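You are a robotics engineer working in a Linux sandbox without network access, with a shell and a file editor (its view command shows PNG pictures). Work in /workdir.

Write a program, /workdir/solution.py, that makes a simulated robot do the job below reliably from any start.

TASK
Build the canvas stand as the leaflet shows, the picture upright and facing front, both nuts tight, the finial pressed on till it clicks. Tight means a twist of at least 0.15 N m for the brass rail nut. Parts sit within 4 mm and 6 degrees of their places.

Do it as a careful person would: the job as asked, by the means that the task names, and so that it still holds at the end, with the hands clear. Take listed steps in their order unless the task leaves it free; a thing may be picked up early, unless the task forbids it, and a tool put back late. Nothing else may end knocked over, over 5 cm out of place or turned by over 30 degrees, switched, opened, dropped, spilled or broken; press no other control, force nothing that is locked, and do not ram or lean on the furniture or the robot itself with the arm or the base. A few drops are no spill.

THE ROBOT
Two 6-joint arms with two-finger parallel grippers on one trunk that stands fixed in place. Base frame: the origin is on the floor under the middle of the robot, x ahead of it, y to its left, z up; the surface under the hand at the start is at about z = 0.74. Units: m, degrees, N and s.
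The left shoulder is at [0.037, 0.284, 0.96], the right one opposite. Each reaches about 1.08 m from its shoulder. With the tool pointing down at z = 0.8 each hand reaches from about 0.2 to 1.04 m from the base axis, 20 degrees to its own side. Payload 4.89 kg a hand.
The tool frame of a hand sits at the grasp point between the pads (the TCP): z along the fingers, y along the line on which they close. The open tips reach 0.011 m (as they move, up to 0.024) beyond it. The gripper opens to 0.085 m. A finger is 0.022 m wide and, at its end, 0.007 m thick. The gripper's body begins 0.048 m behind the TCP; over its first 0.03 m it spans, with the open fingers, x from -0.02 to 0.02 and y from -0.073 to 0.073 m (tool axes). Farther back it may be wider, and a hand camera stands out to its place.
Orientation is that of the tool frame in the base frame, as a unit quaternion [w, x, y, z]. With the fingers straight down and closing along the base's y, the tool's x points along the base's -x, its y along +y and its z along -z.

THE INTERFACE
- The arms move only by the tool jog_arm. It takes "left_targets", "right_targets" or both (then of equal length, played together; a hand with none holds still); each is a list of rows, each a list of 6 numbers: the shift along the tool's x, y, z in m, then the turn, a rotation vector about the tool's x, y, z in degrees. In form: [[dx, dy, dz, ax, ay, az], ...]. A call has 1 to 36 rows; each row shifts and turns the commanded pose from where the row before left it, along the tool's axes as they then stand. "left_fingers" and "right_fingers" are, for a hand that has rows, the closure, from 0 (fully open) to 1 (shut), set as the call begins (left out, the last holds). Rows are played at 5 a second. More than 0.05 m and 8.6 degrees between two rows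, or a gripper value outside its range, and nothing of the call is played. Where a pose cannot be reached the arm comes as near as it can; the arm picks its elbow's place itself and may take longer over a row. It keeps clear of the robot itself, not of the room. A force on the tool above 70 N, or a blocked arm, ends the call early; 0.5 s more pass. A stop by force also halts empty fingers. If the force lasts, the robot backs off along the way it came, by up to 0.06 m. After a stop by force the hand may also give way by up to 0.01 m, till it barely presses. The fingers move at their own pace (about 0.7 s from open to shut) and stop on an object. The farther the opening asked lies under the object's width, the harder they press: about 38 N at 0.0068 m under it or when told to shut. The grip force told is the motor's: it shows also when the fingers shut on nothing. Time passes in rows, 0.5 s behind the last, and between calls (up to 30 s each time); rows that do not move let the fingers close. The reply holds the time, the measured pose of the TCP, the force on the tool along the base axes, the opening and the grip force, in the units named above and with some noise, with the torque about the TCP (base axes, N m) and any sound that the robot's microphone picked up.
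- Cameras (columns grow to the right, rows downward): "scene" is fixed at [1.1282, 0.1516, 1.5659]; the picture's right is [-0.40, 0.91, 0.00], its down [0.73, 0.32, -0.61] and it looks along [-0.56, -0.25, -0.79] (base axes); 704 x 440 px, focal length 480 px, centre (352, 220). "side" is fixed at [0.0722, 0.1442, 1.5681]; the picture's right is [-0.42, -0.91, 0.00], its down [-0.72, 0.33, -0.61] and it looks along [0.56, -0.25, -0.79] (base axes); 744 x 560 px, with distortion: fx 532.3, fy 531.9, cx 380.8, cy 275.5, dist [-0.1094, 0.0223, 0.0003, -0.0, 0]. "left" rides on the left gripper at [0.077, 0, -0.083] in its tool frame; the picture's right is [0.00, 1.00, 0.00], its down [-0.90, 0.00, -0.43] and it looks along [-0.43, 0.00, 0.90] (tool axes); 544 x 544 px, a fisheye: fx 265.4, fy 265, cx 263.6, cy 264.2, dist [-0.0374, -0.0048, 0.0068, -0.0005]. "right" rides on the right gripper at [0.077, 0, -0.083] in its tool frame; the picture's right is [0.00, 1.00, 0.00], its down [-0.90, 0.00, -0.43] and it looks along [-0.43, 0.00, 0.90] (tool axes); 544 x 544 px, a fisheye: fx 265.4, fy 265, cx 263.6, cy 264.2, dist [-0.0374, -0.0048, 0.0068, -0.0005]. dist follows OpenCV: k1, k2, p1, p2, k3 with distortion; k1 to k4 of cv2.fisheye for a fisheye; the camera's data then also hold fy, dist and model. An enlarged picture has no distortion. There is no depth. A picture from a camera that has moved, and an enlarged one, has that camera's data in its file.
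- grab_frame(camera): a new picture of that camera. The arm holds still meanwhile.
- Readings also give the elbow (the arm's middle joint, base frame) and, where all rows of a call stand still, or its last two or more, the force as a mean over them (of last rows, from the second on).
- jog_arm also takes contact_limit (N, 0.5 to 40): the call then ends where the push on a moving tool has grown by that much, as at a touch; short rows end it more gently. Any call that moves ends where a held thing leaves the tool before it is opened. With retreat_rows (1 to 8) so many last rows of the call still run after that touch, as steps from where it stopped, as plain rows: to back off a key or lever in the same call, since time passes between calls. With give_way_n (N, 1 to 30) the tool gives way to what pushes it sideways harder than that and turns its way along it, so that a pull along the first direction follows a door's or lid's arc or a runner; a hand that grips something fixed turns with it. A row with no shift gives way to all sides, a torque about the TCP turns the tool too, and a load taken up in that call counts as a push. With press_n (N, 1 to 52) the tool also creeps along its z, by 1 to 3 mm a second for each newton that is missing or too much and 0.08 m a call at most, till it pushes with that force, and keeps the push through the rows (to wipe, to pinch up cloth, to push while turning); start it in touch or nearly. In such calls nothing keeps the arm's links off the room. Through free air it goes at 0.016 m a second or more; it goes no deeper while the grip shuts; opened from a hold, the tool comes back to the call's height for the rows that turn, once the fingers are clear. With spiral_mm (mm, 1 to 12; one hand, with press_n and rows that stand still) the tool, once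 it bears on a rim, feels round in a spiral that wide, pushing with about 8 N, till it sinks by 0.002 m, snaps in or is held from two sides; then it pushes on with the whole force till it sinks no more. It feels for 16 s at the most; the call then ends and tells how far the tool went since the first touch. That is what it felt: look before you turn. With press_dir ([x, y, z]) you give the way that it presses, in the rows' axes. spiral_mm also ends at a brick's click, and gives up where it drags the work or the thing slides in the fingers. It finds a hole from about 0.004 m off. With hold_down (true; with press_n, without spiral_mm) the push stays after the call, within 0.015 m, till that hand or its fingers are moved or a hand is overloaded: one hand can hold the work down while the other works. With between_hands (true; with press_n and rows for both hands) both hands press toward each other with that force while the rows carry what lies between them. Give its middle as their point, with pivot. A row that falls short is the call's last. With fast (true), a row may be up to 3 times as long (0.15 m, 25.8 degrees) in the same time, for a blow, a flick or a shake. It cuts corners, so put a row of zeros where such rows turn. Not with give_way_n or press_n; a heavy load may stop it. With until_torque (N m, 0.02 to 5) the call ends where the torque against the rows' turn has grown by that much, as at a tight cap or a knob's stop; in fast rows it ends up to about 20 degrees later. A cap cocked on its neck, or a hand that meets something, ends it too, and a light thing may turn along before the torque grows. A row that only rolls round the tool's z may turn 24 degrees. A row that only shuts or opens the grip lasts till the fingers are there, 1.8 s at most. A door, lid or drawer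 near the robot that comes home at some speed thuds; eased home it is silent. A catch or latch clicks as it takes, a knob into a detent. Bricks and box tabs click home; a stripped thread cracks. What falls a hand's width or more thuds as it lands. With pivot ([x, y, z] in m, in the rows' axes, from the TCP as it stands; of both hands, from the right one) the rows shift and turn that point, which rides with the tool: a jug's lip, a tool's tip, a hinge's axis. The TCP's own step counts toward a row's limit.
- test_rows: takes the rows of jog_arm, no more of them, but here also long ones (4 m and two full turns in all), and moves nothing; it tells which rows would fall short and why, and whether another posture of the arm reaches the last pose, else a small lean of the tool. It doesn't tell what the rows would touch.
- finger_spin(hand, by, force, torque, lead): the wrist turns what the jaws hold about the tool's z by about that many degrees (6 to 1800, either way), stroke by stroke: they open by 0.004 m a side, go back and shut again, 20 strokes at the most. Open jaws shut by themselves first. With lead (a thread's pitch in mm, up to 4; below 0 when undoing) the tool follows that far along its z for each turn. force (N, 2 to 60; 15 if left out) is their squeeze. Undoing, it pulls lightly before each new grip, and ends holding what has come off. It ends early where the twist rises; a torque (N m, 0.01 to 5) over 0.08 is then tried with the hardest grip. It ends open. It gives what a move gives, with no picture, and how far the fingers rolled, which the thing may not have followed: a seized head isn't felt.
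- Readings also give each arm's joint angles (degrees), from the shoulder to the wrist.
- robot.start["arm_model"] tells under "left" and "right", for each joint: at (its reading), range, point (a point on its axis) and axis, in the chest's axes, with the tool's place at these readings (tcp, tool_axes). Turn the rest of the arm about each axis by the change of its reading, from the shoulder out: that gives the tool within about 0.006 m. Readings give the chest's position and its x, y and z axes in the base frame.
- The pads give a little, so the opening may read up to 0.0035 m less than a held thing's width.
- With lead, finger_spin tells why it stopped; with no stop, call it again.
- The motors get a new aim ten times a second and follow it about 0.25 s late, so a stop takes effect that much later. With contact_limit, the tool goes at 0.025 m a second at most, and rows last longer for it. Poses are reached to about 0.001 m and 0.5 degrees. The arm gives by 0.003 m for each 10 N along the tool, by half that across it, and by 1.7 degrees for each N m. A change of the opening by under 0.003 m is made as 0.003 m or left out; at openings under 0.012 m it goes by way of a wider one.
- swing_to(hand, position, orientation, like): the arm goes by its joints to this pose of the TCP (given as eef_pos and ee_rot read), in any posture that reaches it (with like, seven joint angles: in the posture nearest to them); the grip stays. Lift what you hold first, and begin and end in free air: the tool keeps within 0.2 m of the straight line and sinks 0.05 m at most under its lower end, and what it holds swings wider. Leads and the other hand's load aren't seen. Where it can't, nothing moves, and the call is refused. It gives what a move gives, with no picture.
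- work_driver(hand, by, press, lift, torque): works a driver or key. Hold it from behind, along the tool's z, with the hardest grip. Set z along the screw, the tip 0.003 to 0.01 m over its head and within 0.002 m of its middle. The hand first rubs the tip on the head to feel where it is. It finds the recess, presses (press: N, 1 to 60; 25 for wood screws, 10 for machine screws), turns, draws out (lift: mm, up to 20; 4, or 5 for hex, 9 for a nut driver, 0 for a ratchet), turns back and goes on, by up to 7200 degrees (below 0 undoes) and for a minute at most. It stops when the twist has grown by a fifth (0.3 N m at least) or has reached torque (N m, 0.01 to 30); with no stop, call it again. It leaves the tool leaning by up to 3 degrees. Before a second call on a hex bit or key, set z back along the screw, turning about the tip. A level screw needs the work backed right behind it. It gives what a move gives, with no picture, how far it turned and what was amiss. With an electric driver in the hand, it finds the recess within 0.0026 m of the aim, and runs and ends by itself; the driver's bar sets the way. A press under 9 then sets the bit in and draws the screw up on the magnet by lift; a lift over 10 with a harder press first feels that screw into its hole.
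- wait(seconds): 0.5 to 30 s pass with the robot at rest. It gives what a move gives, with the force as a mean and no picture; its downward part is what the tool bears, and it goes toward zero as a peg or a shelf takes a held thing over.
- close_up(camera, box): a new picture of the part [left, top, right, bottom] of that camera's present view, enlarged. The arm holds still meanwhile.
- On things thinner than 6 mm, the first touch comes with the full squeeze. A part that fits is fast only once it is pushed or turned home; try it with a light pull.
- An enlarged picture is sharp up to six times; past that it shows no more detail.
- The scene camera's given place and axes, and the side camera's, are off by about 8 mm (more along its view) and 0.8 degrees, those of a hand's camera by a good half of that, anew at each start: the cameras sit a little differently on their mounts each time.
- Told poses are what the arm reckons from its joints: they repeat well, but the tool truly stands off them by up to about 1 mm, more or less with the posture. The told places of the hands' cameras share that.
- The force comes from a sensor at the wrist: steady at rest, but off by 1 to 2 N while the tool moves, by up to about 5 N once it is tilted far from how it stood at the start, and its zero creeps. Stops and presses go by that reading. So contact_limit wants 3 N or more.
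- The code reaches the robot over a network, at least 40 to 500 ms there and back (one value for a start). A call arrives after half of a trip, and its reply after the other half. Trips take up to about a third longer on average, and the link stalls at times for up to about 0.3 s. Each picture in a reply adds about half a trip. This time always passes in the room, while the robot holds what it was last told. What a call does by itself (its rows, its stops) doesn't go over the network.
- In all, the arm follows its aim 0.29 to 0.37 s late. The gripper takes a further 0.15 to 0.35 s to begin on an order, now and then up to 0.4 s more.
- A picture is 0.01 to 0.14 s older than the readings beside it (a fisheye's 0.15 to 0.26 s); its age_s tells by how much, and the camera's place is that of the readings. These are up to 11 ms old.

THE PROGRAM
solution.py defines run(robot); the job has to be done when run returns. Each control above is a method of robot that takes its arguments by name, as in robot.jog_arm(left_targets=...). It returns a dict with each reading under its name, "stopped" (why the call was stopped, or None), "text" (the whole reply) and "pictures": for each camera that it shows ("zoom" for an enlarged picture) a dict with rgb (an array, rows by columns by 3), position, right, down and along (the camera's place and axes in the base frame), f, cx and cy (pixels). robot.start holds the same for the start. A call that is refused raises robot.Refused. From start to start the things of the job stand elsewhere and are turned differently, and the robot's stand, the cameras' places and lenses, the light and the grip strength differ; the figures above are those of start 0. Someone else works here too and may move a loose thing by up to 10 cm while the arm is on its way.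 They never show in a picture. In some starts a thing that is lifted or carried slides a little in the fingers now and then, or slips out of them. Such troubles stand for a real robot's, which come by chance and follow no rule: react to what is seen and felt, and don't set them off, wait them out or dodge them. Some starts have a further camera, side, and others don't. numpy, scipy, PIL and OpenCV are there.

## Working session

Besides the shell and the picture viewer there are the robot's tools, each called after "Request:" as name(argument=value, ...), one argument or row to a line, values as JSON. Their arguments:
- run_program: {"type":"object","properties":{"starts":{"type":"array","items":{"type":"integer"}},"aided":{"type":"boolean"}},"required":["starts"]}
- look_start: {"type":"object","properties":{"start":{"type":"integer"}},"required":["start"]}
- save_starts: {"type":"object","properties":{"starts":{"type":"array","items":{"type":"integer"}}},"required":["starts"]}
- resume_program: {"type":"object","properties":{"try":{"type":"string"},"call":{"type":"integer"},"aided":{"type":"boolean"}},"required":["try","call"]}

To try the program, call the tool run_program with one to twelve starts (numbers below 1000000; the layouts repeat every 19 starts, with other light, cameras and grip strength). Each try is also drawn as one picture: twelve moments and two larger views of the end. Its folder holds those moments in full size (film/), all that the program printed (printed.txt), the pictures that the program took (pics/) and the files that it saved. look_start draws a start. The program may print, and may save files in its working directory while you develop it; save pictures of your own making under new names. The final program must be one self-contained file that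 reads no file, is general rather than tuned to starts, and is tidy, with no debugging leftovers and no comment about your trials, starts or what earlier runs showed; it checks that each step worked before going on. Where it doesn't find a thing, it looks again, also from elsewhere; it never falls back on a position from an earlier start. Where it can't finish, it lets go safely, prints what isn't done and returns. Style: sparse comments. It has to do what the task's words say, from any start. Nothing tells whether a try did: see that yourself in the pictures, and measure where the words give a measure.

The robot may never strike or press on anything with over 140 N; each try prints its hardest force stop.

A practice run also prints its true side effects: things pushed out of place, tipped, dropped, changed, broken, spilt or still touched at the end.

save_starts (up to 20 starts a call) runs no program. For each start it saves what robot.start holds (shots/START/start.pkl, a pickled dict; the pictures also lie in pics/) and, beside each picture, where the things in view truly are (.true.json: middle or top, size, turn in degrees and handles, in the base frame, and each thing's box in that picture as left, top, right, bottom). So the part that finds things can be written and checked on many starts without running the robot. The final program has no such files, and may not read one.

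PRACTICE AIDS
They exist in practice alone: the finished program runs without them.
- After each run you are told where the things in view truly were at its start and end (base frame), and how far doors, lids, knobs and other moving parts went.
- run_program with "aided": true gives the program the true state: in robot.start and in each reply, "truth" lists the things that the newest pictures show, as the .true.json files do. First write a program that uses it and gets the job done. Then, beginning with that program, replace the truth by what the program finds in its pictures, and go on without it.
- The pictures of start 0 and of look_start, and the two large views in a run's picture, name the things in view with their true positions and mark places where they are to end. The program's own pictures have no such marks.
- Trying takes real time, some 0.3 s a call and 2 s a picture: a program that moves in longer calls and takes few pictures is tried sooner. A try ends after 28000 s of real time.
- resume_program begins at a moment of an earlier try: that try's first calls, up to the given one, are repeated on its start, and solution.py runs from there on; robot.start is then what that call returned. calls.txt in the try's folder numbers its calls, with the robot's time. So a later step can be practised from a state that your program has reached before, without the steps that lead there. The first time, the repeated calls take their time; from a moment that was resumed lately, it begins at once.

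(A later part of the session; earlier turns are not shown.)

```bash
cd /workdir && cat src/b_parts.py
```

```text
# The hand and the parts: the edges that a camera sees, their solids, how they can lie and how they can be gripped

BEAM, RING = shift(0, 32.1, 51.7) @ turn(-10, 0, 0), shift(0, -56.1, 0)
SPAN, MORTISE, PLATE, OPENING = 82.0, 30.0, 16.0, 8
CORNERED = 9  # the cost of a grip that is only for getting a part out of a corner
PEG_LEVEL, LEDGE_LEVEL, RAIL_LEVEL, CLAMP_LEVEL, MAST_LEVEL = 52.5, 60.0, 185.0, 256.0, 288.0
ALONG_X, ALONG_Y = frame((0, 0, 0), X, Z), frame((0, 0, 0), -Y, Z)
Grip = namedtuple('Grip', 'T width cost rank', defaults=[0])


def fingertip(width):
    return np.sqrt(57.5 ** 2 - (min(width, 86) / 2 - 5.5) ** 2) - 33


def gripper(width):
    """The hand's solids in the tool frame, the camera last."""
    w, tip, solids = width / 2, fingertip(width), []
    for s in (1, -1):
        solids += [box((-11, 11), (s * w, s * (w + 7)), (tip - 37.5, tip)),
                   box((-7.5, 7.5), (s * (w + 7), s * (w + 13.5)), (tip - 43, tip - 7))]
        root, heel, knee = (w + 7, tip - 43), (w + 26, tip - 49), (58, -65 - width / 4)
        for a, b, wide, thick in ((root, heel, 13.5, 7), (heel, knee, 13.5, 9), (knee, (30, -92), 13.5, 9),
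                                  (root, (13, -80), 19.5, 7)):
            a, b = np.array([(0, s * a[0], a[1]), (0, s * b[0], b[1])])
            link = frame(a, b - a, np.cross(b - a, X))
            solids.append(box((-wide, wide), (-thick, thick), (-3, norm(b - a) + 3), link))
    return solids + [box((-21, 21), (-23, 23), (-88, -48)), box((-21, 21), (-44, 44), (-112, -71)),
                     rod(-205 * Z, -102 * Z, 40), box((-58, -25), (-19, 19), (-124, -82)),
                     box((28, 72), (-13, 13), (-130, -106)), box((65, 103), (-14, 14), (-117, -82))]


@lru_cache(64)
def gripper_balls(width):
    """Balls that fill the hand, with a reserve everywhere but at the fingers' ends."""
    return np.concatenate([s.balls() + [0, 0, 0, 3 * (s.T[2, 3] < -20)] for s in gripper(width)])


def rectangle(w, d, x=0, y=0):
    return [(x - w / 2, y - d / 2), (x + w / 2, y - d / 2), (x + w / 2, y + d / 2), (x - w / 2, y + d / 2)]


def circle(r, x=0, y=0, sides=16):
    return [(x, y) + heading(a)[:2] * r / np.cos(np.pi / sides) for a in np.arange(sides) * 360 / sides]


class Shape:
    def __init__(self, name, spins=1, warm=True):
        """spins is how often the part repeats about its z, 0 for a round one."""
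        self.name, self.spins, self.warm = name, spins, warm
        self.edges, self.solids, self.grips = [], [], []

    def line(self, a, b, n1, n2, T=SAME, smooth=False, count=None):
        a, b = np.array([a, b], float)
        count = count or int(np.clip(norm(b - a) / 2, 1, 24))
        axes = np.array([unit(b - a), n1, n2]) @ T[:3, :3].T
        for t in (np.arange(count) + 0.7) / (count + 0.4):
            self.edges.append(np.r_[carry(T, a + (b - a) * t), axes.ravel(), smooth])

    def rim(self, outline, z, up=1, T=SAME, hole=False):
        for a, b in zip(outline, outline[1:] + outline[:1]):
            side = up * Z if hole else unit(np.array([b[1] - a[1], a[0] - b[0], 0.0]))
            self.line([*a, z], [*b, z], up * Z, side, T)

    def hole(self, outline, z0, z1, T=SAME):
        self.rim(outline, z0, -1, T, True)
        self.rim(outline, z1, 1, T, True)

    def loft(self, sections, T=SAME):
        """A body through pairs of an outline and a height."""
        self.rim(*sections[0], -1, T)
        self.rim(*sections[-1], 1, T)
        rings = [np.c_[outline, np.full(len(outline), z)] for outline, z in sections]
        for lower, upper in zip(rings, rings[1:]):
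            sides = unit(np.cross(np.roll(lower, -1, 0) - lower, upper - lower))
            for edge in zip(lower, upper, sides, np.roll(sides, 1, 0)):
                self.line(*edge, T)

    def prism(self, outline, z0, z1, T=SAME):
        self.loft([(outline, z0), (outline, z1)], T)

    def lathe(self, profile):
        below = None
        for (r0, z0), (r1, z1) in zip(profile, profile[1:]):
            slope = np.degrees(np.arctan2(r0 - r1, z1 - z0))
            for a in range(0, 360, 15):
                start, face = heading(a) * r0 + z0 * Z, heading(a + 7.5, slope)
                if r1:
                    count = int(np.clip((z1 - z0) / 2, 1, 6))
                    self.line(start, heading(a) * r1 + z1 * Z, heading(a - 7.5, slope), face, smooth=True, count=count)
                if below is not None:
                    self.line(start, heading(a + 15) * r0 + z0 * Z, heading(a + 7.5, below), face, smooth=True, count=1)
            below = slope

    def drum(self, r, z0, z1):
        self.lathe([(r, z0), (r, z1)])
        outline = circle(r, sides=16 if r < 10 else 24)
        self.rim(outline, z0, -1)
        self.rim(outline, z1, 1)
        self.solids.append(rod(z0 * Z, z1 * Z, r))

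    def grip(self, point, across, down, width, tilts, cost=0.0):
        """The fingers come along down, tilted about across, and reach as far as point."""
        for tilt, side in itertools.product(tilts, (1, -1)):
            T = frame(point, down, across) @ turn(0, tilt, 0)
            corner = -11 * np.clip(tilt / 30, -1, 1)
            rise = (11 - abs(corner)) * abs(np.sin(np.radians(tilt)))
            T = moved(T @ shift(-corner, 0, -fingertip(width)), -rise * np.asarray(down)) @ turn(0, 0, 90 - 90 * side)
            self.grips.append(Grip(T, width, cost(T) if callable(cost) else cost + abs(tilt) / 45))

    def flip(self, centre, across, width, up, then):
        """Adds grips for a part that lies with up upward: to lift it, and to lay it down again with then upward."""
        hand = gripper_balls(width + OPENING)
        for angle, side in itertools.product((-20, 0, 20, 35, 45, 55), (0, 180)):
            back = np.cos(np.radians(angle)) * up + np.sin(np.radians(angle)) * then
            T = frame(centre, across * (back @ across) - back, across) @ turn(0, 0, side)
            T = backed(T, fingertip(width) - 8)
            floors = (up, then)[:1 + (angle > 30)]
            for floor in floors:
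                tips = carry(T, np.c_[rectangle(22, width + 22), [fingertip(width)] * 4])
                T = moved(T, max((self.corners @ floor).min() + 1.5 - (tips @ floor).min(), 0) * floor)
            if clearance(self.solids, carry(T, hand[None, :, :3]), hand[:, 3])[0] > 1:
                cost = 3 + min(abs(angle), abs(angle - 45)) / 30
                self.grips += [Grip(spin @ T, width, cost, self.rank(floors[-1])) for spin in self.turns]

    def nearest(self, up):
        return np.argmax([(self.turns[:, :3, :3] @ rest[2, :3] @ up).max() for rest in self.rests])

    def rank(self, up):
        """How many regrips it takes to turn the part the right way up."""
        return self.ranks[self.nearest(up)]

    def finish(self, *ranks):
        """Each rank lists directions that may point up when the part lies loose."""
        self.turns = np.array([turn(0, 0, a) for a in range(0, 360, 360 // (self.spins or 24))])
        self.edges = np.array(self.edges)
        inside = np.min([s.distance(self.edges[:, :3]) for s in self.solids], 0) < -1
        self.edges = np.random.default_rng(0).permutation(self.edges[~inside])
        self.balls = np.concatenate([s.balls() for s in self.solids])
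        self.corners = np.concatenate([s.corners() for s in self.solids])
        self.middle = (self.corners.min(0) + self.corners.max(0)) / 2
        self.radius = norm(self.corners - self.middle, axis=1).max()
        self.rests, self.ranks = [], [k for k, ups in enumerate(ranks) for _ in ups]
        for up in itertools.chain(*ranks):
            T = inv(frame(self.middle, up, Y if abs(up[1]) < 0.5 else Z))
            self.rests.append(shift(0, 0, -carry(T, self.corners)[:, 2].min()) @ T)
        return self


def foot_shape():
    s = Shape('foot')
    s.rim(rectangle(215.6, 179.4), 15.2)
    s.prism(rectangle(204, 33.5), -38, 0, BEAM)
    for x, w, d in ((-SPAN, 18.4, 14.4), (0, 22.5, 12.5), (SPAN, 18.4, 14.4)):
        s.rim(rectangle(w, d, x), 0, 1, BEAM, True)
    s.rim(circle(30.3, sides=32), 24, T=RING)
    s.rim(circle(24.5, sides=32), 24, T=RING, hole=True)
    s.solids = [box((-108, 108), (-90, 90), (0, PLATE)), box((-102, 102), (-16.75, 16.75), (-38, 0), BEAM)]
    s.solids += [box((24.5, 29.5), (-11, 11), (PLATE, 24), RING @ turn(0, 0, a)) for a in range(0, 360, 45)]
    return s.finish([Z])


def bar_shape(name, w, d, taper, level, neck, pin, top, holds):
    s = Shape(name, 2)
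    shaft = rectangle(2 * w, 2 * d)
    s.loft([(rectangle(2 * w - 4, 2 * d - 4), 0), (shaft, 2), (shaft, taper), (rectangle(*neck), level)])
    s.lathe([(pin, level + 1), (pin, top - 2)])
    s.rim(circle(pin - 1, sides=8), top)
    s.solids = [box((-w, w), (-d, d), (2, taper)), box((2 - w, w - 2), (2 - d, d - 2), (0, 4)),
                box(*np.outer(neck, (-0.5, 0.5)), (taper - 2, level)), rod(level * Z, top * Z, pin)]
    for (across, down, width, depth), side, (k, z) in itertools.product(
            ((X, Y, 2 * w, d), (Y, X, 2 * d, w)), (1, -1), enumerate(holds)):
        # The camera should look toward the end that goes in.
        s.grip(z * Z + side * down * (depth - 2), across, side * down, width, (0, 15, -15, 30, -30, 45, -45),
               lambda T: 0.25 * k + 0.8 * (T[2, 0] > 0) + 1.5 * abs(T[2, 2] + 0.5))
    return s


def upright_shape():
    s = bar_shape('upright', 9, 7, 176, RAIL_LEVEL, (12, 8), 2.9, 210, (110, 135, 90, 160, 50))
    s.hole(circle(3.22, 0, PEG_LEVEL, 8), -7, 7, ALONG_Y)
    return s.finish([Y, X])


def mast_shape():
    return bar_shape('mast', 11, 6, 280, MAST_LEVEL, (17, 7), 3, 298, (222, 240, 260, 150, 100, 55)).finish([Y, X])


def peg_shape():
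    s = Shape('peg', 0)
    s.drum(7.5, 0, 18)
    s.lathe([(3, 19), (3, 34.5)])
    s.rim(circle(1.8, sides=8), 37)
    s.solids.append(rod(18 * Z, 37 * Z, 3))
    for a in range(0, 360, 15):
        side, across = heading(a), heading(a + 90)
        for tilt in (55, 47):
            s.grip(1.3 * Z + side * (6.2 - 22 * np.cos(np.radians(tilt))), across, -Z, 15, [-tilt])
        for tilt, cost in ((0, 0), (15, 0), (30, 0.6), (45, 0.3), (55, 0.3)):
            corner = 11 * min(tilt / 30, 1)
            s.grip(6.2 * side + (15.2 - (11 + corner) * np.cos(np.radians(tilt))) * Z, across, side, 15, [-tilt], cost)
    return s.finish([Z, X])


def ledge_shape():
    s = Shape('ledge')
    s.prism([(-41, 0), (16, 0), (16, 16), (-34.5, 16), (-34.5, 23), (-41, 23)], -104, 104, ALONG_X)
    for x, w, d in ((-SPAN, 19.2, 15.2), (0, 23.2, 13.2), (SPAN, 19.2, 15.2)):
        s.hole(rectangle(w, d, x), 0, 16)
    s.solids = [box((-104, 104), (-41, 16), (0, 16)), box((-104, 104), (-41, -34.5), (14, 23))]
    for x in (0, 20, -20):
        s.grip((x, -37.75, 16.6), Y, -Z, 6.5, [0], 0.5 + abs(x) / 30)
        s.grip((x, -12.5, 3), Y, -Z, 57, (0, 20, -20), abs(x) / 30)
    for x in (0, 50, -50, 88, -88):
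        s.grip((x, -12.5, 3), Y, -Z, 57, (0, 20, -20, 40, -40, 55, -55), CORNERED)
        s.grip((x, -37.75, 16.6), Y, -Z, 6.5, (0, 30, -30), CORNERED + 3)
    over = unit(np.array([0, -7, -50.5]))
    s.finish([Z], [X, -X], [over, Y, -Y])
    for end in (X, -X):
        s.flip((0, -12.5, 9), Y, 57, end, Z)
        s.flip((0, -12.5, 9), Y, 57, over, end)
        s.flip((0, 4, 8), Z, 16, Y, end)
        s.flip((0, -37, 11.5), Z, 23, -Y, end)
    return s


def rail_shape():
    s = Shape('rail', 2)
    s.prism(rectangle(200, 28), 0, 14)
    for outline in (circle(3.6, -SPAN, 0, 8), rectangle(23, 13.1), circle(3.6, SPAN, 0, 8)):
        s.hole(outline, 0, 14)
    s.solids = [box((-100, 100), (-14, 14), (0, 14))]
    for x in (0, 25, -25, 50, -50, 75, -75):
        s.grip((x, 0, 2), Y, -Z, 28, (0, 15, -15, 30, -30, 45, -45), abs(x) / 40)
    s.finish([Z], [X], [Y])
    s.flip(s.middle, Y, 28, X, Z)
    for end in (X, -X):
        s.flip(s.middle, Z, 14, Y, end)
    return s


def tumbler(s, width):
    """Finishes a round part that may also lie on its side or on its head."""
    s.finish([Z], [X], [-Z])
    s.flip(s.middle, Y, width, X, Z)
    s.flip(s.middle, Y, width, -Z, X)
    return s


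def nut_shape():
    s = Shape('nut', 0)
    s.drum(13.25, 3.6, 15)
    s.lathe([(7, 0), (7, 3.6)])
    s.rim(circle(7), 0, -1)
    s.hole(circle(3.1, sides=12), 0, 15)
    s.solids.append(rod(0 * Z, 4 * Z, 7))
    for a in range(0, 180, 15):
        s.grip(4 * Z, heading(a), -Z, 26.3, [0])
        s.grip(3 * Z, heading(a), -Z, 26.3, (20, -20, 40, -40))
    return tumbler(s, 26.3)


def canvas_shape():
    s = Shape('canvas')
    s.prism(rectangle(130, 16), 0, 180)
    s.edges = [e for e in s.edges if e[2] > 0 or abs(e[0]) > 42]
    s.solids = [box((-65, 65), (-8, 8), (0, 180))]
    for x in (36, -36, 46, -46):
        s.grip((x, 0, 157), Y, -Z, 16, (0, 20, -20, 40, -40), abs(x) / 40)
    s.finish([Z])
    s.rests[0] = shift(0, 0, 8) @ s.rests[0]
    return s


def block_shape():
    s = Shape('block')
    s.solids = [box((-40, 40), (-35, 35), (0, 8)), box((-40, 40), (9, 22), (8, 32)), box((-40, 40), (-22, -9), (8, 32))]
    s.rim(rectangle(80, 70), 8)
    return s.finish([Z])


def clamp_shape():
    s = Shape('clamp')
    s.prism([(-41, -7), (-35, -7), (-35, 0), (9, 0), (9, -7), (15, -7), (15, 18), (-41, 18)], -26, 26, ALONG_X)
    s.hole(rectangle(23.2, 13.2), 0, 18)
    s.solids = [box((-26, 26), (-41, 15), (0, 18))] + [box((-26, 26), lip, (-7, 2)) for lip in ((-41, -35), (9, 15))]
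    s.grip((0, -6, 3), X, -Z, 52, (0, 15, -15, 30, -30))
    s.grip((0, -13, 0), Y, -Z, 56, (0, 15, -15, 30, -30), 0.3)
    s.finish([Z], [X, -X, Y, -Y], [-Z])
    for side, across, width in ((X, Y, 56), (-X, Y, 56), (Y, X, 52), (-Y, X, 52)):
        s.flip((0, -13, 9), across, width, side, Z)
        s.flip((0, -13, 9), across, width, -Z, side)
    return s


def pot_shape():
    s = Shape('pot', 0, False)
    s.drum(22.5, 0, 50)
    s.rim(circle(20.5, sides=24), 50, hole=True)
    for a in range(0, 180, 15):
        s.grip(25 * Z, heading(a), -Z, 45, (0, 20, -20, 40, -40))
        s.grip(38 * Z, heading(a), -Z, 45, (0, 10, -10), 0.5)
    return tumbler(s, 45)


def finial_shape():
    s = Shape('finial', 0)
    s.lathe([(12.1, 0), (12.1, 16.5), (9.5, 21.5), (5, 23.5), (0, 24)])
    s.rim(circle(12.1, sides=24), 0, -1)
    s.solids = [rod(0 * Z, 16.5 * Z, 12.1), rod(12 * Z, 22.5 * Z, 7.2)]
    for a in range(0, 180, 15):
        s.grip(3 * Z, heading(a), -Z, 24.2, (0, 20, -20, 40, -40))
    return tumbler(s, 24.2)


def leaflet_shape():
    s = Shape('leaflet', 1, False)
    board = shift(0, -96.5, 0) @ turn(60.5, 0, 0)
    s.rim(rectangle(420, 306, 0, 153), 0, 1, board)
    for x in (-101, 0, 101):
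        s.line((x, 10, 0), (x, 274, 0), Z, Z, board, count=16)
    for y in (98, 186, 274):
        s.line((-201, y, 0), (201, y, 0), Z, Z, board)
    s.solids = [box((-210, 210), (0, 306), (-40, 0), board), box((-210, 210), (30, 96.5), (0, 225))]
    s.finish([Z])
    s.rests[0] = SAME
    return s


def merged(things):
    """One shape for the things together, in the first one's frame."""
    s = Shape('stand')
    for thing in things:
        T, edges = inv(things[0].pose) @ thing.pose, thing.shape.edges
        axes = edges[:, 3:12].reshape(-1, 3) @ T[:3, :3].T
        s.edges += list(np.c_[carry(T, edges[:, :3]), axes.reshape(-1, 9), edges[:, 12]])
        s.solids += thing.solids(T)
    return s.finish([Z])


SHAPES = {s.name: s for s in (foot_shape(), leaflet_shape(), canvas_shape(), block_shape(), ledge_shape(), mast_shape(),
                              rail_shape(), upright_shape(), clamp_shape(), pot_shape(), nut_shape(), finial_shape(),
                              peg_shape())}


class Thing(Body):
    def __init__(self, shape, T, parent):
        super().__init__(T, parent)
        self.shape, self.seat = shape, None
        self.settle()

    def settle(self):
        """Notes how the part lies, and whether something props it up."""
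        self.up, self.level = self.T[2, :3], carry(self.T, self.shape.middle)[2]
        rest = self.shape.rests[self.shape.nearest(self.up)]
        self.perched = abs(self.level - carry(rest, self.shape.middle)[2]) > 1.5

    def solids(self, pose=None):
        pose = self.pose if pose is None else pose
        return [s.at(pose) for s in self.shape.solids]

    def surface(self, point, way):
        """Where the line from a point within leaves the part."""
        far = point + 500 * way
        return far - 500 * way * min(1, *(s.entry(far, point[None])[0] for s in self.solids()))

    @property
    def middle(self):
        return carry(self.pose, self.shape.middle)

    @property
    def corners(self):
        return carry(self.pose, self.shape.corners)
```

```bash
cd /workdir && cat src/d_vision.py
```

```text
# Vision: the parts' edges are matched to enlarged pictures of the hand cameras

Match = namedtuple('Match', 'points across outward miss weight good')
Score = namedtuple('Score', 'share worst count')  # matched edges: their share in all, and in the weakest direction
UNKNOWN = 0.3


def facing(edges, eye):
    """Which edge samples show from the eye, given in the part's frame; also for rows of eyes."""
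    far = norm(eye - edges[:, :3].mean(0), axis=-1, keepdims=True)
    f1, f2 = (eye @ n.T - (n * edges[:, :3]).sum(1) for n in (edges[:, 6:9], edges[:, 9:12]))
    return np.where(edges[:, 12] > 0, (f1 > 0) != (f2 > 0), np.maximum(f1, f2) > 0.15 * far)


def hidden(eye, points, solids, grow):
    out = np.zeros(len(points), bool)
    if len(points):
        middle = points.mean(0)
        spread, ray = norm(points - middle, axis=1).max(), middle - eye
        for solid in solids:
            rel = solid.T[:3, 3] - eye
            if norm(rel - ray * np.clip(rel @ ray / (ray @ ray), 0, 1)) < spread + norm(solid.half) + 2:
                out |= solid.entry(eye, points, grow) < 1
    return out


class View:
    def __init__(self, arm, picture, tools, hands):
        """tools maps each arm to its tool pose at that moment, and hands lists the robot's solids."""
        self.arm, self.tools, self.hands = arm, tools, hands
        self.told = frame(np.multiply(picture['position'], 1000), picture['along'], picture['down']) @ inv(MOUNT)
        tools[arm].T = self.told
        self.f, self.centre = picture['f'], np.array([picture['cx'], picture['cy']]) - 0.5
        self.rgb = cv2.GaussianBlur(np.asarray(picture['rgb'], np.float32), (0, 0), 1.0)
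        self.size = np.array(self.rgb.shape[1::-1])
        self.slopes = [cv2.Sobel(self.rgb, cv2.CV_32F, *d, scale=1 / 8) for d in ((1, 0), (0, 1))]
        self.faint = 0.8 + 2.2 * np.median(norm(self.slopes[0][::3, ::3], axis=2))

    @property
    def camera(self):
        return self.tools[self.arm].T @ self.arm.lens.T

    def project(self, points):
        p = carry(inv(self.camera), points)
        return self.centre + self.f * p[..., :2] / np.maximum(p[..., 2:], 1e-3)

    def inside(self, uv, border=0):
        return ((uv >= border) & (uv <= self.size - 1 - border)).all(-1)

    def sample(self, image, points, outside=0):
        uv = self.project(points)
        u, v = np.moveaxis(np.clip(uv + 0.5, 0, self.size - 1).astype(int), -1, 0)
        return np.where(self.inside(uv).T, image[v, u].T, outside).T

    def blue(self):
        """Where the picture has the mat's colour."""
        r, g, b = np.moveaxis(self.rgb, 2, 0)
        return (b - r > 0.05 * (r + b + 10)) & (g > r + 0.2 * (b - r)) & (b > g) & (b > 60)

    def visible(self, thing, around):
        T, eye = thing.chain(self.tools)[-1][1], self.camera[:3, 3]
        edges = thing.shape.edges[facing(thing.shape.edges, carry(inv(T), eye))]
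        edges = edges[self.inside(self.project(carry(T, edges[:, :3])), 6)]
        points = carry(T, edges[:, :3])
        others = [s for t in around if t is not thing for s in t.solids(t.chain(self.tools)[-1][1])]
        return edges[~(hidden(eye, points, thing.solids(T), -0.6) | hidden(eye, points, others, 0.3)
                       | hidden(eye, points, self.hands, 1.5))]

    def match(self, T, edges, reach):
        """For each edge sample, the nearest like edge in the picture within reach."""
        points = carry(T, edges[:, :3])
        along = edges[:, 3:6] @ T[:3, :3].T
        across = unit(np.cross(points - self.camera[:3, 3], along))
        uv = self.project(points)
        tangent = unit(self.project(points + 0.1 * along) - uv)
        normal = tangent[:, ::-1] * [1, -1]
        scale = 10 * ((self.project(points + 0.1 * across) - uv) * normal).sum(1)
        span = np.maximum(reach * np.abs(scale), 2.5)[:, None]
        pitch = np.maximum(span / 16, 0.5)
        steps = np.arange(-17, 18) * pitch
        grid = (uv[:, None] + steps[..., None] * normal[:, None]).astype(np.float32)
        gx, gy = (sum(cv2.remap(g, grid + k * tangent[:, None].astype(np.float32), None, cv2.INTER_LINEAR)
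                      for k in (-1.5, 0, 1.5)) / 3 for g in self.slopes)
        nx, ny = normal.T[:, :, None, None]
        strength, skew = norm(gx * nx + gy * ny, axis=2), norm(gy * nx - gx * ny, axis=2)
        a, b, c = strength[:, :-2], strength[:, 1:-1], strength[:, 2:]
        steps = steps[:, 1:-1]
        peak = (b >= a) & (b > c) & (b > self.faint) & (b > 1.6 * skew[:, 1:-1]) & (np.abs(steps) <= span)
        appeal = peak * np.sqrt(np.minimum(b, 12 * self.faint)) * np.exp(-1.2 * (steps / span) ** 2)
        best = np.arange(len(edges)), appeal.argmax(1)
        a, b, c, found = a[best], b[best], c[best], peak[best]
        miss = (steps[best] + 0.5 * pitch[:, 0] * (a - c) / np.minimum(a - 2 * b + c, -1e-6)) * found / scale
        weight = found * np.minimum(b / (3 * self.faint), 1) / (0.3 ** 2 + (0.6 / scale) ** 2)
        outward = np.clip(((edges[:, 6:9] + edges[:, 9:12]) @ T[:3, :3].T * across).sum(1), -1, 1)
        return Match(points, across, outward, miss, weight, found & (np.abs(miss) < np.hypot(0.5, 1.0 / scale)))

    def prepare(self, known):
        """Maps the depth of the known things, and the distance to all other edges, by their direction."""
        gx, gy = self.slopes
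        xx, yy, xy = (gx * gx).sum(2), (gy * gy).sum(2), (gx * gy).sum(2)
        angle, strength = 0.5 * np.arctan2(2 * xy, xx - yy), np.sqrt(np.hypot(xx - yy, 2 * xy))
        parts = [np.int16(40 * strength * f(angle)) for f in (np.cos, np.sin)]
        edges, solids = cv2.Canny(*parts, 50 * self.faint, 80 * self.faint, L2gradient=True), list(self.hands)
        for thing in known:
            T = thing.chain(self.tools)[-1][1]
            solids += thing.solids(T)
            shown = self.visible(thing, ())
            ends = [self.project(carry(T, shown[:, :3] + s * shown[:, 3:6])) for s in (-5, 5)]
            cv2.polylines(edges, list(np.stack(ends, 1).round().astype(np.int32)), False, 0, 5)
        pixels = np.stack(np.meshgrid(*(np.arange(1, n + 3, 4) for n in self.size)), -1)
        slants = (pixels.reshape(-1, 2) - self.centre) / self.f
        rays = carry(self.camera, np.c_[slants, np.ones(len(slants))])
        self.depth = np.min([s.entry(self.camera[:3, 3], rays) for s in solids], 0).reshape(pixels.shape[:2])
        self.inland = cv2.distanceTransform(np.uint8(self.blue()), cv2.DIST_L2, 3)
        askew = [np.abs((np.degrees(angle) - 22.5 * k) % 180 - 90) > 20 for k in range(8)]
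        self.field = np.array([cv2.distanceTransform(np.uint8((edges == 0) | a), cv2.DIST_L2, 3) for a in askew])
        self.field = self.field.clip(0, 999)

    def rate(self, edges, poses, tolerance):
        """For each pose, about the share of the edges that the picture bears out."""
        edges, M = edges.astype(np.float32), (inv(self.camera) @ poses)[:, :3].astype(np.float32)
        p, t = M[:, :, :3] @ edges[:, :3].T + M[:, :, 3:], M[:, :, :3] @ edges[:, 3:6].T
        depth = np.maximum(p[:, 2], 1)
        x, y = p[:, 0] / depth, p[:, 1] / depth
        sector = np.rint(np.arctan2(t[:, 1] - y * t[:, 2], t[:, 0] - x * t[:, 2]) * (8 / np.pi)).astype(np.int32) % 8
        u, v = (np.rint(c + self.f * w).astype(np.int32) for c, w in zip(self.centre.tolist(), (x, y)))
        i, j = np.clip(v, 0, self.size[1] - 1), np.clip(u, 0, self.size[0] - 1)
        unknown = (i != v) | (j != u) | (depth > self.depth[i // 4, j // 4] + 6)
        worth = np.where(unknown, UNKNOWN, np.maximum(1 - self.field[sector, i, j] * depth / (self.f * tolerance), 0))
        shown = facing(edges, -(M[:, None, :, 3] @ M[:, :, :3])[:, 0])
        return (worth * shown).sum(1) / (np.maximum(shown.sum(1), 0.7 * (edges[:, 12] == 0).sum()) + 1)

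    def off_mat(self, points, poses):
        """The poses that put few of the points where the mat shows."""
        misses = np.zeros(len(poses))
        for point in points:
            misses += self.sample(self.inland, poses[:, :3, :3] @ point + poses[:, :3, 3]) > 1.5
            poses, misses = poses[misses <= 0.25 * len(points)], misses[misses <= 0.25 * len(points)]
        return poses


def cells(points):
    """The indices of 2 mm cells in a map of 2 m square that wraps round."""
    return np.rint(points[..., :2] / 2).astype(np.int32) @ np.int32([1000, 1])


class Relief:
    """The heights of things over the table."""

    def __init__(self, things, level):
        self.heights = np.zeros(1000 ** 2, np.float32)
        for solid in (s for t in things for s in t.solids()):
            points = grid(box(*np.c_[solid.corners().min(0) - 2, solid.corners().max(0) + 2][:2], (level, level)), 2)
            tops = 1e6 * (1 - solid.entry(points[0] + 1e6 * Z, points))
            self.heights[cells(points)] = np.maximum(self.heights[cells(points)], tops)

    def placements(self, shape, rest, spots, yaws, perched):
        """For each yaw, how a part turned like rest comes to lie on the spots; on other things too if perched."""
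        balls = np.r_[some(shape.balls[shape.balls[:, 3] > 0], 28), some(shape.balls[shape.balls[:, 3] == 0], 12)]
        points, middle = carry(rest, balls[:, :3]), carry(rest, shape.middle)
        rises = np.array([0, 4, -4, 8, -8, 13, -13, 20, -20, 30, -30, 45, -45])
        halves = np.abs(points).max(0)[:2]
        slopes = np.array(list(itertools.product(*(rises[np.abs(rises) < 0.8 * h] / h for h in halves))))
        tilts = np.array([frame(middle, (-a, -b, 1), Y) for a, b in slopes]) @ shift(*-middle) @ rest
        undersides = np.float32(points[:, 2] - balls[:, 3]).clip(0)
        for yaw in yaws:
            R = turn(0, 0, yaw)
            needs = self.heights[cells(spots)[:, None] + cells(carry(R, points))] - undersides
            raised = needs.max(1) > 2
            poses = [moved(np.tile(R @ rest, ((~raised).sum(), 1, 1)), spots[~raised])]
            if perched:
                needs = np.ascontiguousarray(needs[raised].T)
                lifts = np.array([(needs - np.float32(points[:, :2] @ slope)[:, None]).max(0) for slope in slopes])
                poses.append(moved((R @ tilts)[lifts.argmin(0)], spots[raised] + np.outer(lifts.min(0), Z)))
            yield np.concatenate(poses)


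def likeliest(views, shape, edges, poses, tolerance, keep):
    """The poses that the views bear out best, and their ratings."""
    ratings, middles = np.zeros(len(poses)), poses[:, :3, :3] @ shape.middle + poses[:, :3, 3]
    for view in views:
        shown = np.flatnonzero(view.inside(view.project(middles), -shape.radius / 2))
        for i in range(0, len(shown), 1000):
            ratings[shown[i:i + 1000]] += view.rate(edges, poses[shown[i:i + 1000]], tolerance) - UNKNOWN
    order = np.argsort(-ratings)[:keep]
    return poses[order], ratings[order]


def search(views, shape, rest, spots, relief, perched, pitch):
    """Distinct likely poses, with their ratings, of a part that lies like rest."""
    upward = np.maximum(shape.edges[:, 6:9] @ rest[2, :3], shape.edges[:, 9:12] @ rest[2, :3])
    edges = shape.edges[(upward > 0.3) | (shape.edges[:, 12] > 0) | (carry(rest, shape.edges[:, :3])[:, 2] > 25)]
    core, middles = some(shape.balls[shape.balls[:, 3] > 0, :3], 12), spots + carry(rest, shape.middle)
    inland = np.max([v.sample(v.inland, middles, -1) for v in views], 0)
    spots = spots[(inland >= 0) & (inland < (15 + 25 * perched if shape.warm else np.inf))]
    steps = 1 if not shape.spins and abs(rest[2, 2]) > 0.99 else 4 * int(np.clip(shape.radius / pitch, 6, 45))
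    kept, distinct = [], []
    for poses in relief.placements(shape, rest, spots, np.arange(steps) * 360 / steps, perched):
        for view in views * shape.warm:
            poses = view.off_mat(core, poses)
        kept.append(likeliest(views, shape, edges[:40 if shape.spins else 150], poses, 2 * pitch, 5000 // steps)[0])
    for pose, rating in zip(*likeliest(views, shape, edges, np.concatenate(kept), 1.3 * pitch, 600)):
        marks = carry(pose, [shape.middle + shape.radius / 3 * e for e in (Z, -Z, Y)[:2 + (shape.spins == 1)]])
        if len(distinct) < 12 and all(norm(marks - m, axis=1).max() > 3 * pitch for _, _, m in distinct):
            distinct.append((rating, pose, marks))
    return [found[:2] for found in distinct]


class Knob:
    """Lets a fit move a body about a pivot; sigma holds the likely shifts and turns along the pivot's axes."""

    def __init__(self, body, sigma, pivot=SAME, start=None):
        self.body, self.sigma, self.pivot = body, np.maximum(sigma, 1e-3), pivot
        self.start = body.T if start is None else start

    def value(self):
        return offset(self.start @ self.pivot, self.body.T @ self.pivot)

    def limit(self, times):
        self.body.T = self.turned(self.start, np.clip(self.value(), -times * self.sigma, times * self.sigma))

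    def turned(self, T, v):
        return T @ self.pivot @ twist(v) @ inv(self.pivot)


def lying(thing, play=8, lift=0.5, tilt=0.1):
    """The knob of a part that goes on lying as it does."""
    shape, T = thing.shape, thing.T
    middle = carry(T, shape.middle)
    spin = 0 if not shape.spins and abs(T[2, 2]) > 0.9 else np.degrees(play / shape.radius)
    level = shift(*middle[:2], thing.level) @ turn(*np.degrees(np.cross(T[:3, :3] @ thing.up, Z))) @ shift(*-middle) @ T
    return Knob(thing, [play, play, lift, tilt, tilt, spin], inv(T) @ shift(*middle), level)


def propped(thing, play=3):
    """The knob of a part that lies on something else."""
    shape = thing.shape
    levers = np.array([norm(np.cross(shape.corners - shape.middle, axis), axis=1).max() for axis in (X, Y, Z)])
    turns = np.degrees(0.7 / levers) * [1, 1, bool(shape.spins)]
    return Knob(thing, play * np.r_[1, 1, 1, turns], shift(*shape.middle))


def spot(views, knob, span=3):
    """The place of the knob's thing in prepared views, roughly, where it may be too far off for a fit."""
    thing, rng = knob.body, np.random.default_rng(0)
    edges, T = thing.shape.edges[:250], thing.T
    for scale, tolerance in ((span, 6), (span / 4, 3)):
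        tried = knob.turned(T, rng.uniform(-scale, scale, (2000, 6)) * knob.sigma)
        parents = [thing.chain(v.tools)[-2][1] for v in views]
        T = tried[np.argmax(sum(v.rate(edges, P @ tried, tolerance) for v, P in zip(views, parents)))]
    return T


def fit(views, things, knobs, around, reaches=(4, 3, 2, 1.3, 0.9, 0.9)):
    """Turns the knobs till the things' edges lie on the pictures' edges, and scores each thing.

    Each thing may look a little swollen, so that its size in a picture is not taken for its distance.
    """
    columns = {k.body: (slice(6 * i, 6 * i + 6), k) for i, k in enumerate(knobs)}
    sigma = np.concatenate([k.sigma for k in knobs] + [[0.3] * len(things)])
    for n, reach in enumerate(reaches):
        if n % 3 == 0:
            shown = [(v, t, v.visible(t, around)) for v in views for t in things]
        blocks = []
        for view, thing, edges in shown:
            if len(edges) < 3:
                continue
            m = view.match(thing.chain(view.tools)[-1][1], edges, reach)
            J = np.zeros((len(edges), len(sigma)))
            J[:, things.index(thing) - len(things)] = m.outward
            for sign, body in ((1, thing), (-1, view.arm.lens)):
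                for link, T in body.chain(view.tools):
                    if link in columns:
                        F = T @ columns[link][1].pivot
                        spin = np.radians(np.cross(m.points - F[:3, 3], m.across))
                        J[:, columns[link][0]] += sign * np.c_[m.across @ F[:3, :3], spin @ F[:3, :3]]
            blocks.append((J, m.miss, m.weight, m.good, np.full(len(J), things.index(thing))))
        if not blocks:
            return {thing: Score(0, 0, 0) for thing in things}
        J, miss, weight, good, owner = map(np.concatenate, zip(*blocks))
        prior, change = np.concatenate([k.value() for k in knobs] + [[0] * len(things)]), np.zeros(len(sigma))
        for width in (0.7, 0.5, 0.4, 0.3, 0.3):
            w = weight / (1 + ((miss - J @ change) / (width * max(reach, 1.5))) ** 2) ** 2
            change = np.linalg.solve((J.T * w) @ J + np.diag(sigma ** -2), J.T @ (w * miss) - prior / sigma ** 2)
        for where, knob in columns.values():
            knob.body.T = knob.turned(knob.body.T, change[where])
    scores = {}
    for i, thing in enumerate(things):
        mine, worst = owner == i, 1.0
        if thing in columns and (columns[thing][1].sigma > 1.4).any():
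            where, knob = columns[thing]
            A = (J[mine, where] * knob.sigma / knob.sigma[:3].max())[:, knob.sigma > 1.4]
            worst = eigh(A[good[mine]].T @ A[good[mine]], A.T @ A + 0.3 * np.eye(A.shape[1]), eigvals_only=True)[0]
        scores[thing] = Score(good[mine].sum() / (mine.sum() + 8), worst, good[mine].sum())
    return scores


def sure(score):
    return bool(score.share > 0.5 and score.count > 18)


def plain(score):
    """Whether a match is good enough to go by where nothing was expected."""
    return bool(score.share > 0.56 and score.worst > 0.38 and score.count > 20)


def refit(views, knobs, around, starts=()):
    """Fits the first knob's thing from where it is, and, unless that is plainly right, from other starts too."""
    knob, thing = knobs[0], knobs[0].body
    begin, results = [k.body.T for k in knobs], []
    leaps = [knob.turned(thing.T, s * v) for v in np.diag(knob.sigma)[knob.sigma > 1.4] for s in (2, -2)]
    for n, start in enumerate([thing.T, *starts, *leaps]):
        for k, T in zip(knobs, [start] + begin[1:]):
            k.body.T = T
        score = fit(views, [thing], knobs, around)[thing]
        results.append((score.share + 0.3 * min(score.worst, 0.5) + 0.05 * (n == 0), score, [k.body.T for k in knobs]))
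        if score.share > 0.7 and score.worst > 0.5:
            break
    _, score, ends = max(results, key=lambda r: r[0])
    for k, T in zip(knobs, ends if sure(score) else begin):
        k.body.T = T
    return score
```

```bash
cd /workdir && cat src/e_cell.py
```

```text
# The work place: what is known to be where, and how it is found

ROBOT = [box((-150, 180), (-600, 600), (0, 790)), rod((0, 0, 700), (0, 0, 1800), 70),
         box((-900, -260), (-2000, 2000), (0, 3000))]
LOOSE = ('ledge', 'mast', 'rail', 'upright', 'upright', 'clamp', 'pot', 'nut', 'nut', 'finial', 'peg', 'peg', 'canvas')
WORK_AREA, MAT_WIDTH, MAT_DEPTH = box((170, 1100), (-600, 500), (-1, 1)), 660, 300
SWEEPS = ((Z, 210, 4), (heading(90, 70), 390, 3), (heading(90, 55), 260, 4), (heading(180, 60), 335, 4))


def square(centre, half):
    return box((-half, half), (-half, half), (-1, 1), shift(*centre[:2], 0))


def along(way):
    """The wish to look from that side."""
    return lambda ways, tools: 4 * (1 - ways @ unit(way))


class Cell:
    def __init__(self, robot):
        self.robot = robot
        self.arms = [Arm(self, 'left', 1), Arm(self, 'right', -1)]
        self.table, self.mat = Body(shift(0, 0, 740)), WORK_AREA
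        self.things, self.foot, self.leaflet = [], None, None
        self.slack, self.snaps = [3, 3, 3, 0.5, 0.5, 0.5], 0
        self.clutter = [box((330, 1600), (-1200, 1200), (0, 280)), box((200, 1600), (-1200, 1200), (0, 195))]

    def call(self, tool, **arguments):
        try:
            reply = getattr(self.robot, tool)(**arguments)
        except self.robot.Refused as refusal:
            raise Trouble('the robot refused a call: %s' % refusal)
        self.snaps += 'heard' in reply['text'] and 'snap' in reply['text']
        if tool != 'close_up':
            for arm in self.arms:
                arm.read(reply)
        return reply

    def other(self, arm):
        return self.arms[arm is self.arms[0]]

    def top(self, sink=0):
        return box((-2000, 2000), (-2000, 2000), (-500, -sink), self.table.T)

    def standing(self, *skip):
        return (ROBOT + [s.at(self.table.T) for s in self.clutter]
                + [s for t in self.things if t not in skip for s in t.solids()])

    @contextmanager
    def supposing(self, things):
        kept, self.things = self.things, things
        try:
            yield
        finally:
            self.things = kept

    def without(self, thing):
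        return self.supposing([t for t in self.things if t is not thing])

    def obstacles(self, *skip):
        return [self.top()] + self.standing(*skip)

    def hazard(self, points):
        """How bad a fall from each point would be: worse from high up, over the stand, and near the mat's edge."""
        points = carry(inv(self.table.T), points)
        outside = self.mat.grown([-45, -105, 2000]).distance(points).clip(0)
        over = box((-130, 130), (-70, 200), (0, 2000), self.foot.T).distance(points) < 0
        return (0.3 + points[:, 2].clip(0) / 100) * (1 + over + outside / 25)

    def look(self, *targets):
        """A picture for each pair of an arm and points."""
        tools, views = {arm: Body(arm.T) for arm in self.arms}, []
        for arm, points in targets:
            picture = self.call('close_up', camera=arm.name, box=arm.window(points))['pictures']['zoom']
            views.append(View(arm, picture, tools, arm.solids()[7:-2] + self.other(arm).solids()))
            arm.trim, arm.T = arm.trim @ inv(arm.T) @ tools[arm].T, tools[arm].T
        return views

    def vantage(self, arms, points, ranges, wish, ignore=(), beside=(), aim=14):
        """The arm and the posture from which a camera sees the points best.

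        wish prices the directions and tool poses; beside lists postures of the other arm, which else is at rest.
        """
        az, el, roll, far = np.array(list(itertools.product(
            range(0, 360, 20), (10, 22, 35, 50, 65, 78, 89), range(0, 360, 30), ranges))).T
        ahead = about(2, az) @ about(1, -90 - el)
        ways, cameras = -ahead[:, :, 2], np.tile(SAME, (len(az), 1, 1))
        cameras[:, :3, :3] = ahead @ about(2, roll) @ turn(-aim, 0, 0)[:3, :3]
        cameras[:, :3, 3] = points.mean(0) + far[:, None] * ways
        screens = [s for t in self.things if t not in ignore for s in t.solids()]
        found = []
        for arm in arms:
            tools = cameras @ inv(arm.lens.T)
            q, other = arm.solve(tools), self.other(arm)
            postures = list(beside) or [other.rest]
            cost = wish(ways, tools) + arm.effort(q) + np.abs(q - arm.q).max(1) / 150 + np.abs(far / ranges[0] - 1)
            order = np.argsort(cost)[:min(np.isfinite(cost).sum(), 1200)]
            balls, solids, here = arm.outline(), self.obstacles() + [s for p in postures for s in other.bulk(p)], []
            hiding = screens + other.solids(postures[0])
            for batch in np.array_split(order, len(order) // 60 + 1):
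                for i in batch[arm.room(q[batch], balls, solids) > 24]:
                    if not here or cost[i] < min(here)[0]:
                        here.append((cost[i] + 4 * hidden(cameras[i, :3, 3], points, hiding, 1).mean(), i))
                if here and cost[batch[-1]] >= min(here)[0]:
                    break
            found += [(c, arm, q[i]) for c, i in sorted(here)[:1]]
        if not found:
            raise NoWay('no place to look from')
        return min(found, key=lambda f: f[0])[1:]

    def make_way(self, arm, postures):
        """Sends the other arm to rest if it is near any of the arm's postures."""
        other = self.other(arm)
        if arm.room(postures, arm.outline(), other.bulk()).min() < 20:
            other.travel(other.rest)

    def go(self, arm, q, settle=2):
        """Moves the arm, after sending one or both to rest if there is no way otherwise."""
        for parked in ([], [self.other(arm)], [arm, self.other(arm)]):
            try:
                for idle in parked:
                    idle.travel(idle.rest)
                self.make_way(arm, q)
                return arm.travel(q, settle)
            except NoWay:
                if len(parked) == 2:
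                    raise

    def inspect(self, points, ranges, wish=along(Z), arms=None, **options):
        arm, q = self.vantage(arms or [a for a in self.arms if not a.held], points, ranges, wish, **options)
        self.go(arm, q, 3)
        return self.look((arm, points))[0]

    def locate(self, shape, views, area, known, tumbled=False, pitch=4):
        """The best match for a part in the views, as a thing with its score."""
        spots, solids = grid(area.at(self.table.T), pitch), [s for t in known for s in t.solids()]
        layers = [(spots, [t for t in known if not t.seat and t.shape.name not in ('leaflet', 'canvas')])]
        if tumbled and shape.radius < 45 and any(t.seat for t in known):
            layers.append((spots[self.foot.solids()[0].distance(spots) < 5], [t for t in known if t.seat]))
        for view in views:
            view.prepare(known)
        rated, results = [], []
        for places, things in layers:
            relief = Relief(things, self.table.T[2, 3])
            for rest in shape.rests[:None if tumbled else 1]:
                rated += search(views, shape, rest, places, relief, tumbled, pitch)
        for _, pose in sorted(rated, key=lambda r: -r[0]):
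            if clearance(solids, carry(pose, shape.balls[None, :, :3]), shape.balls[:, 3])[0] < -2 * pitch:
                continue
            thing = Thing(shape, inv(self.table.T) @ pose, self.table)
            near = [v for v in views if v.inside(v.project(thing.middle), -shape.radius / 2)]
            slack = [Knob(v.tools[v.arm], self.slack, start=v.told) for v in near]
            free = propped if thing.perched else lying
            if thing.perched:
                thing.T = spot(near, free(thing), 2)
            reaches = pitch * np.array([1.2, 0.8, 0.5, 0.3, 0.25])
            score = fit(near, [thing], [free(thing)] + slack, known, reaches)[thing]
            if 0.35 < score.share < 0.7 and shape.name in LOOSE:
                score = refit(near, [free(thing, 1.5)] + slack, known)
            if thing.perched:
                thing.settle()
            for knob in slack:
                knob.body.T = knob.start
            results.append((thing, score))
            if len(results) >= 16 or len(results) >= 5 + 3 * tumbled and any(plain(s) for _, s in results):
                break
        return max(results, key=lambda r: r[1].share + 1.5 * min(r[1].worst, 0.4) - 0.04 * r[0].perched,
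                   default=(None, Score(0, 0, 0)))

    def find_landmarks(self):
        for x, y in ((620, -60), (500, -250), (750, -200), (500, 200), (800, 200)):
            view = self.inspect(patch(np.array([x, y, 740]), 370), (640, 580, 700), aim=18)
            foot, score = self.locate(SHAPES['foot'], [view], WORK_AREA, [], pitch=6)
            if score.share < 0.55:
                continue
            view = self.inspect(patch(foot.middle, 580), (640, 580, 700), aim=18)
            leaflet, score = self.locate(SHAPES['leaflet'], [view], square(foot.T[:3, 3], 300), [foot], pitch=8)
            if score.share > 0.45 and score.worst > 0.3 and score.count > 90:
                self.foot, self.leaflet, self.things = foot, leaflet, [foot, leaflet]
                self.clutter[0] = box((-230, 300), (110, 350), (0, 270), leaflet.T)
                return view
        raise Trouble('the foot and the leaflet were not found')

    def calibrate(self):
        """Finds how the hand cameras sit, and the table's height, from views of the foot."""
        foot, views, knobs = self.foot, [], []
        for arm in self.arms:
            before = []
            for height in (1, 1, 0.7, 0.7, 0.7, 0.85, 0.85, 0.85):
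                def wish(ways, tools):
                    alike = [np.exp(((tools[:, :3, :3] * T[:3, :3]).sum((1, 2)) - 3) / 1.2) for T in before]
                    return 6 * np.abs(ways[:, 2] - height) + 4 * sum(alike)

                view = self.inspect(foot.corners, (330, 400, 470), wish, [arm], ignore=[foot])
                before.append(arm.T)
                knob = Knob(view.tools[arm], [10, 10, 10, 0.5, 0.5, 0.5])
                view.prepare([])
                seen = foot.parent.pose @ spot([view], Knob(foot, [9, 9, 8, 0, 0, 0.7]))
                view.tools[arm].T = foot.pose @ inv(seen) @ view.tools[arm].T
                if fit([view], [foot], [knob], self.things, (6, 4, 3, 2, 1.3, 1))[foot].share > 0.5:
                    views.append(view)
                    knobs.append(knob)
                if sum(v.arm is arm for v in views) == 5:
                    break
            if sum(v.arm is arm for v in views) < 3:
                raise Trouble('the %s camera could not be calibrated' % arm.name)
        self.slack = np.array([0.5, 0.5, 0.5, 0.06, 0.06, 0.06])
        for knob in knobs:
            knob.sigma = self.slack
        knobs += [Knob(arm.lens, [4, 4, 7, 0.5, 0.5, 0.5]) for arm in self.arms]
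        knobs += [Knob(self.table, [0, 0, 3, 0, 0, 0]), lying(foot, 10, 0, 0)]
        fit(views, [foot], knobs, self.things, (2, 2, 1.5, 1, 1, 0.9))

    def find_mat(self, view):
        """The blue stretch before the leaflet; no less than the mat's size, since warm light turns it grey."""
        T, xs, ys = self.leaflet.T, np.arange(-600, 601, 5), np.arange(-96, -600, -5)
        gain = view.sample(view.blue(), carry(self.table.T @ T, np.stack(np.meshgrid(xs, ys, [0]), -1)[:, :, 0])) - 0.25
        depth = max(gain[:, np.abs(xs) < 300].sum(1).cumsum().argmax(), MAT_DEPTH // 5)
        x0, x1 = (s * max(5 * gain[:depth, len(xs) // 2::s].sum(0).cumsum().argmax(), MAT_WIDTH / 2) for s in (-1, 1))
        self.mat = box((x0, x1), (ys[depth], ys[0]), (-1, 1), T)

    def loose(self):
        return [t for t in self.things if t.shape.name in LOOSE and t.parent is self.table]

    def missing(self):
        names = list(LOOSE)
        for thing in self.things:
            if thing.shape.name in names:
                names.remove(thing.shape.name)
        return names

    def confirm(self, thing, views, tumbled):
        """Locates a find anew, with a near look from another side."""
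        ways = np.array([unit(v.camera[:3, 3] - thing.middle) for v in views])
        points = np.r_[thing.corners, ball(thing.middle, 35)]
        ranges = 140 + thing.shape.radius * np.array([1.5, 2.2, 3])

        def wish(new, _):
            return 3 * (new @ ways.T).max(1) + 4 * np.abs(new[:, 2] - 0.7)

        with self.supposing(self.things + [thing]), suppress(NoWay):
            views = views + [self.inspect(points, ranges, wish, ignore=[thing])]
        return self.locate(thing.shape, views, square(thing.middle, 24), self.things, tumbled)

    def gather(self, views, area, tumbled=False):
        """Adds the missing parts that the views show."""
        failed = set()
        for name in self.missing():
            if name in failed:
                continue
            thing, score = self.locate(SHAPES[name], views, area, self.things, tumbled)
            whole = thing and any(v.inside(v.project(thing.corners)).all() for v in views)
            if score.share > 0.42 and (tumbled or not whole or not plain(score)):
                thing, score = self.confirm(thing, views, tumbled)
            if plain(score):
                self.things.append(thing)
                if name == 'canvas' and not any(t.shape.name == 'block' for t in self.things):
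                    self.things.append(Thing(SHAPES['block'], thing.T @ shift(0, 0, -8), self.table))
            else:
                failed.add(name)

    def sweep(self, tumbled=False, earlier=()):
        """Looks over the whole mat for the missing parts: from above, more widely, and then from the sides."""
        area = self.mat.grown([70, 70, 0])
        for way, half, count in SWEEPS:
            if self.missing():
                centres = carry(self.table.T @ area.T, np.linspace(-X, X, count) * (area.half[0] - 170))
                views = [self.inspect(patch(c, half), (470, 420, 530), along(way), aim=18) for c in centres]
                self.gather(views, area, tumbled or way is not Z)
                if earlier:
                    self.gather(earlier, area)

    def survey(self):
        for arm in self.arms:
            arm.nudge(max(1130 - arm.T[2, 3], 0) * Z, 45)
        overview = self.find_landmarks()
        self.calibrate()
        fit([overview], [self.leaflet], [lying(self.leaflet)], self.things, (12, 8, 5, 3, 2))
        self.find_mat(overview)
        self.sweep(earlier=[overview])
        if self.missing():
            raise Trouble('no %s was found' % self.missing()[0])
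        self.fence()

    def fence(self):
        """Off the mat there may be other work: low near it, and tall farther out."""
        T, reach = self.mat.T, self.mat.half + [60, 30, 0]
        parts = [carry(inv(self.table.T @ T), t.corners) for t in self.things if t.shape.name in LOOSE]
        points = np.concatenate([[reach, -reach]] + [p + s * np.array([45, 25, 0]) for p in parts for s in (1, -1)])
        (x0, _, _), (x1, y, _) = points.min(0), points.max(0)
        wide = (-900, 900)
        self.clutter[1:] = [box((x0 - 600, x0), wide, (0, 70), T), box((x1, x1 + 600), wide, (0, 70), T),
                            box(wide, (y, y + 900), (0, 110), T), box((x0 - 900, x0 - 130), wide, (0, 270), T)]
```

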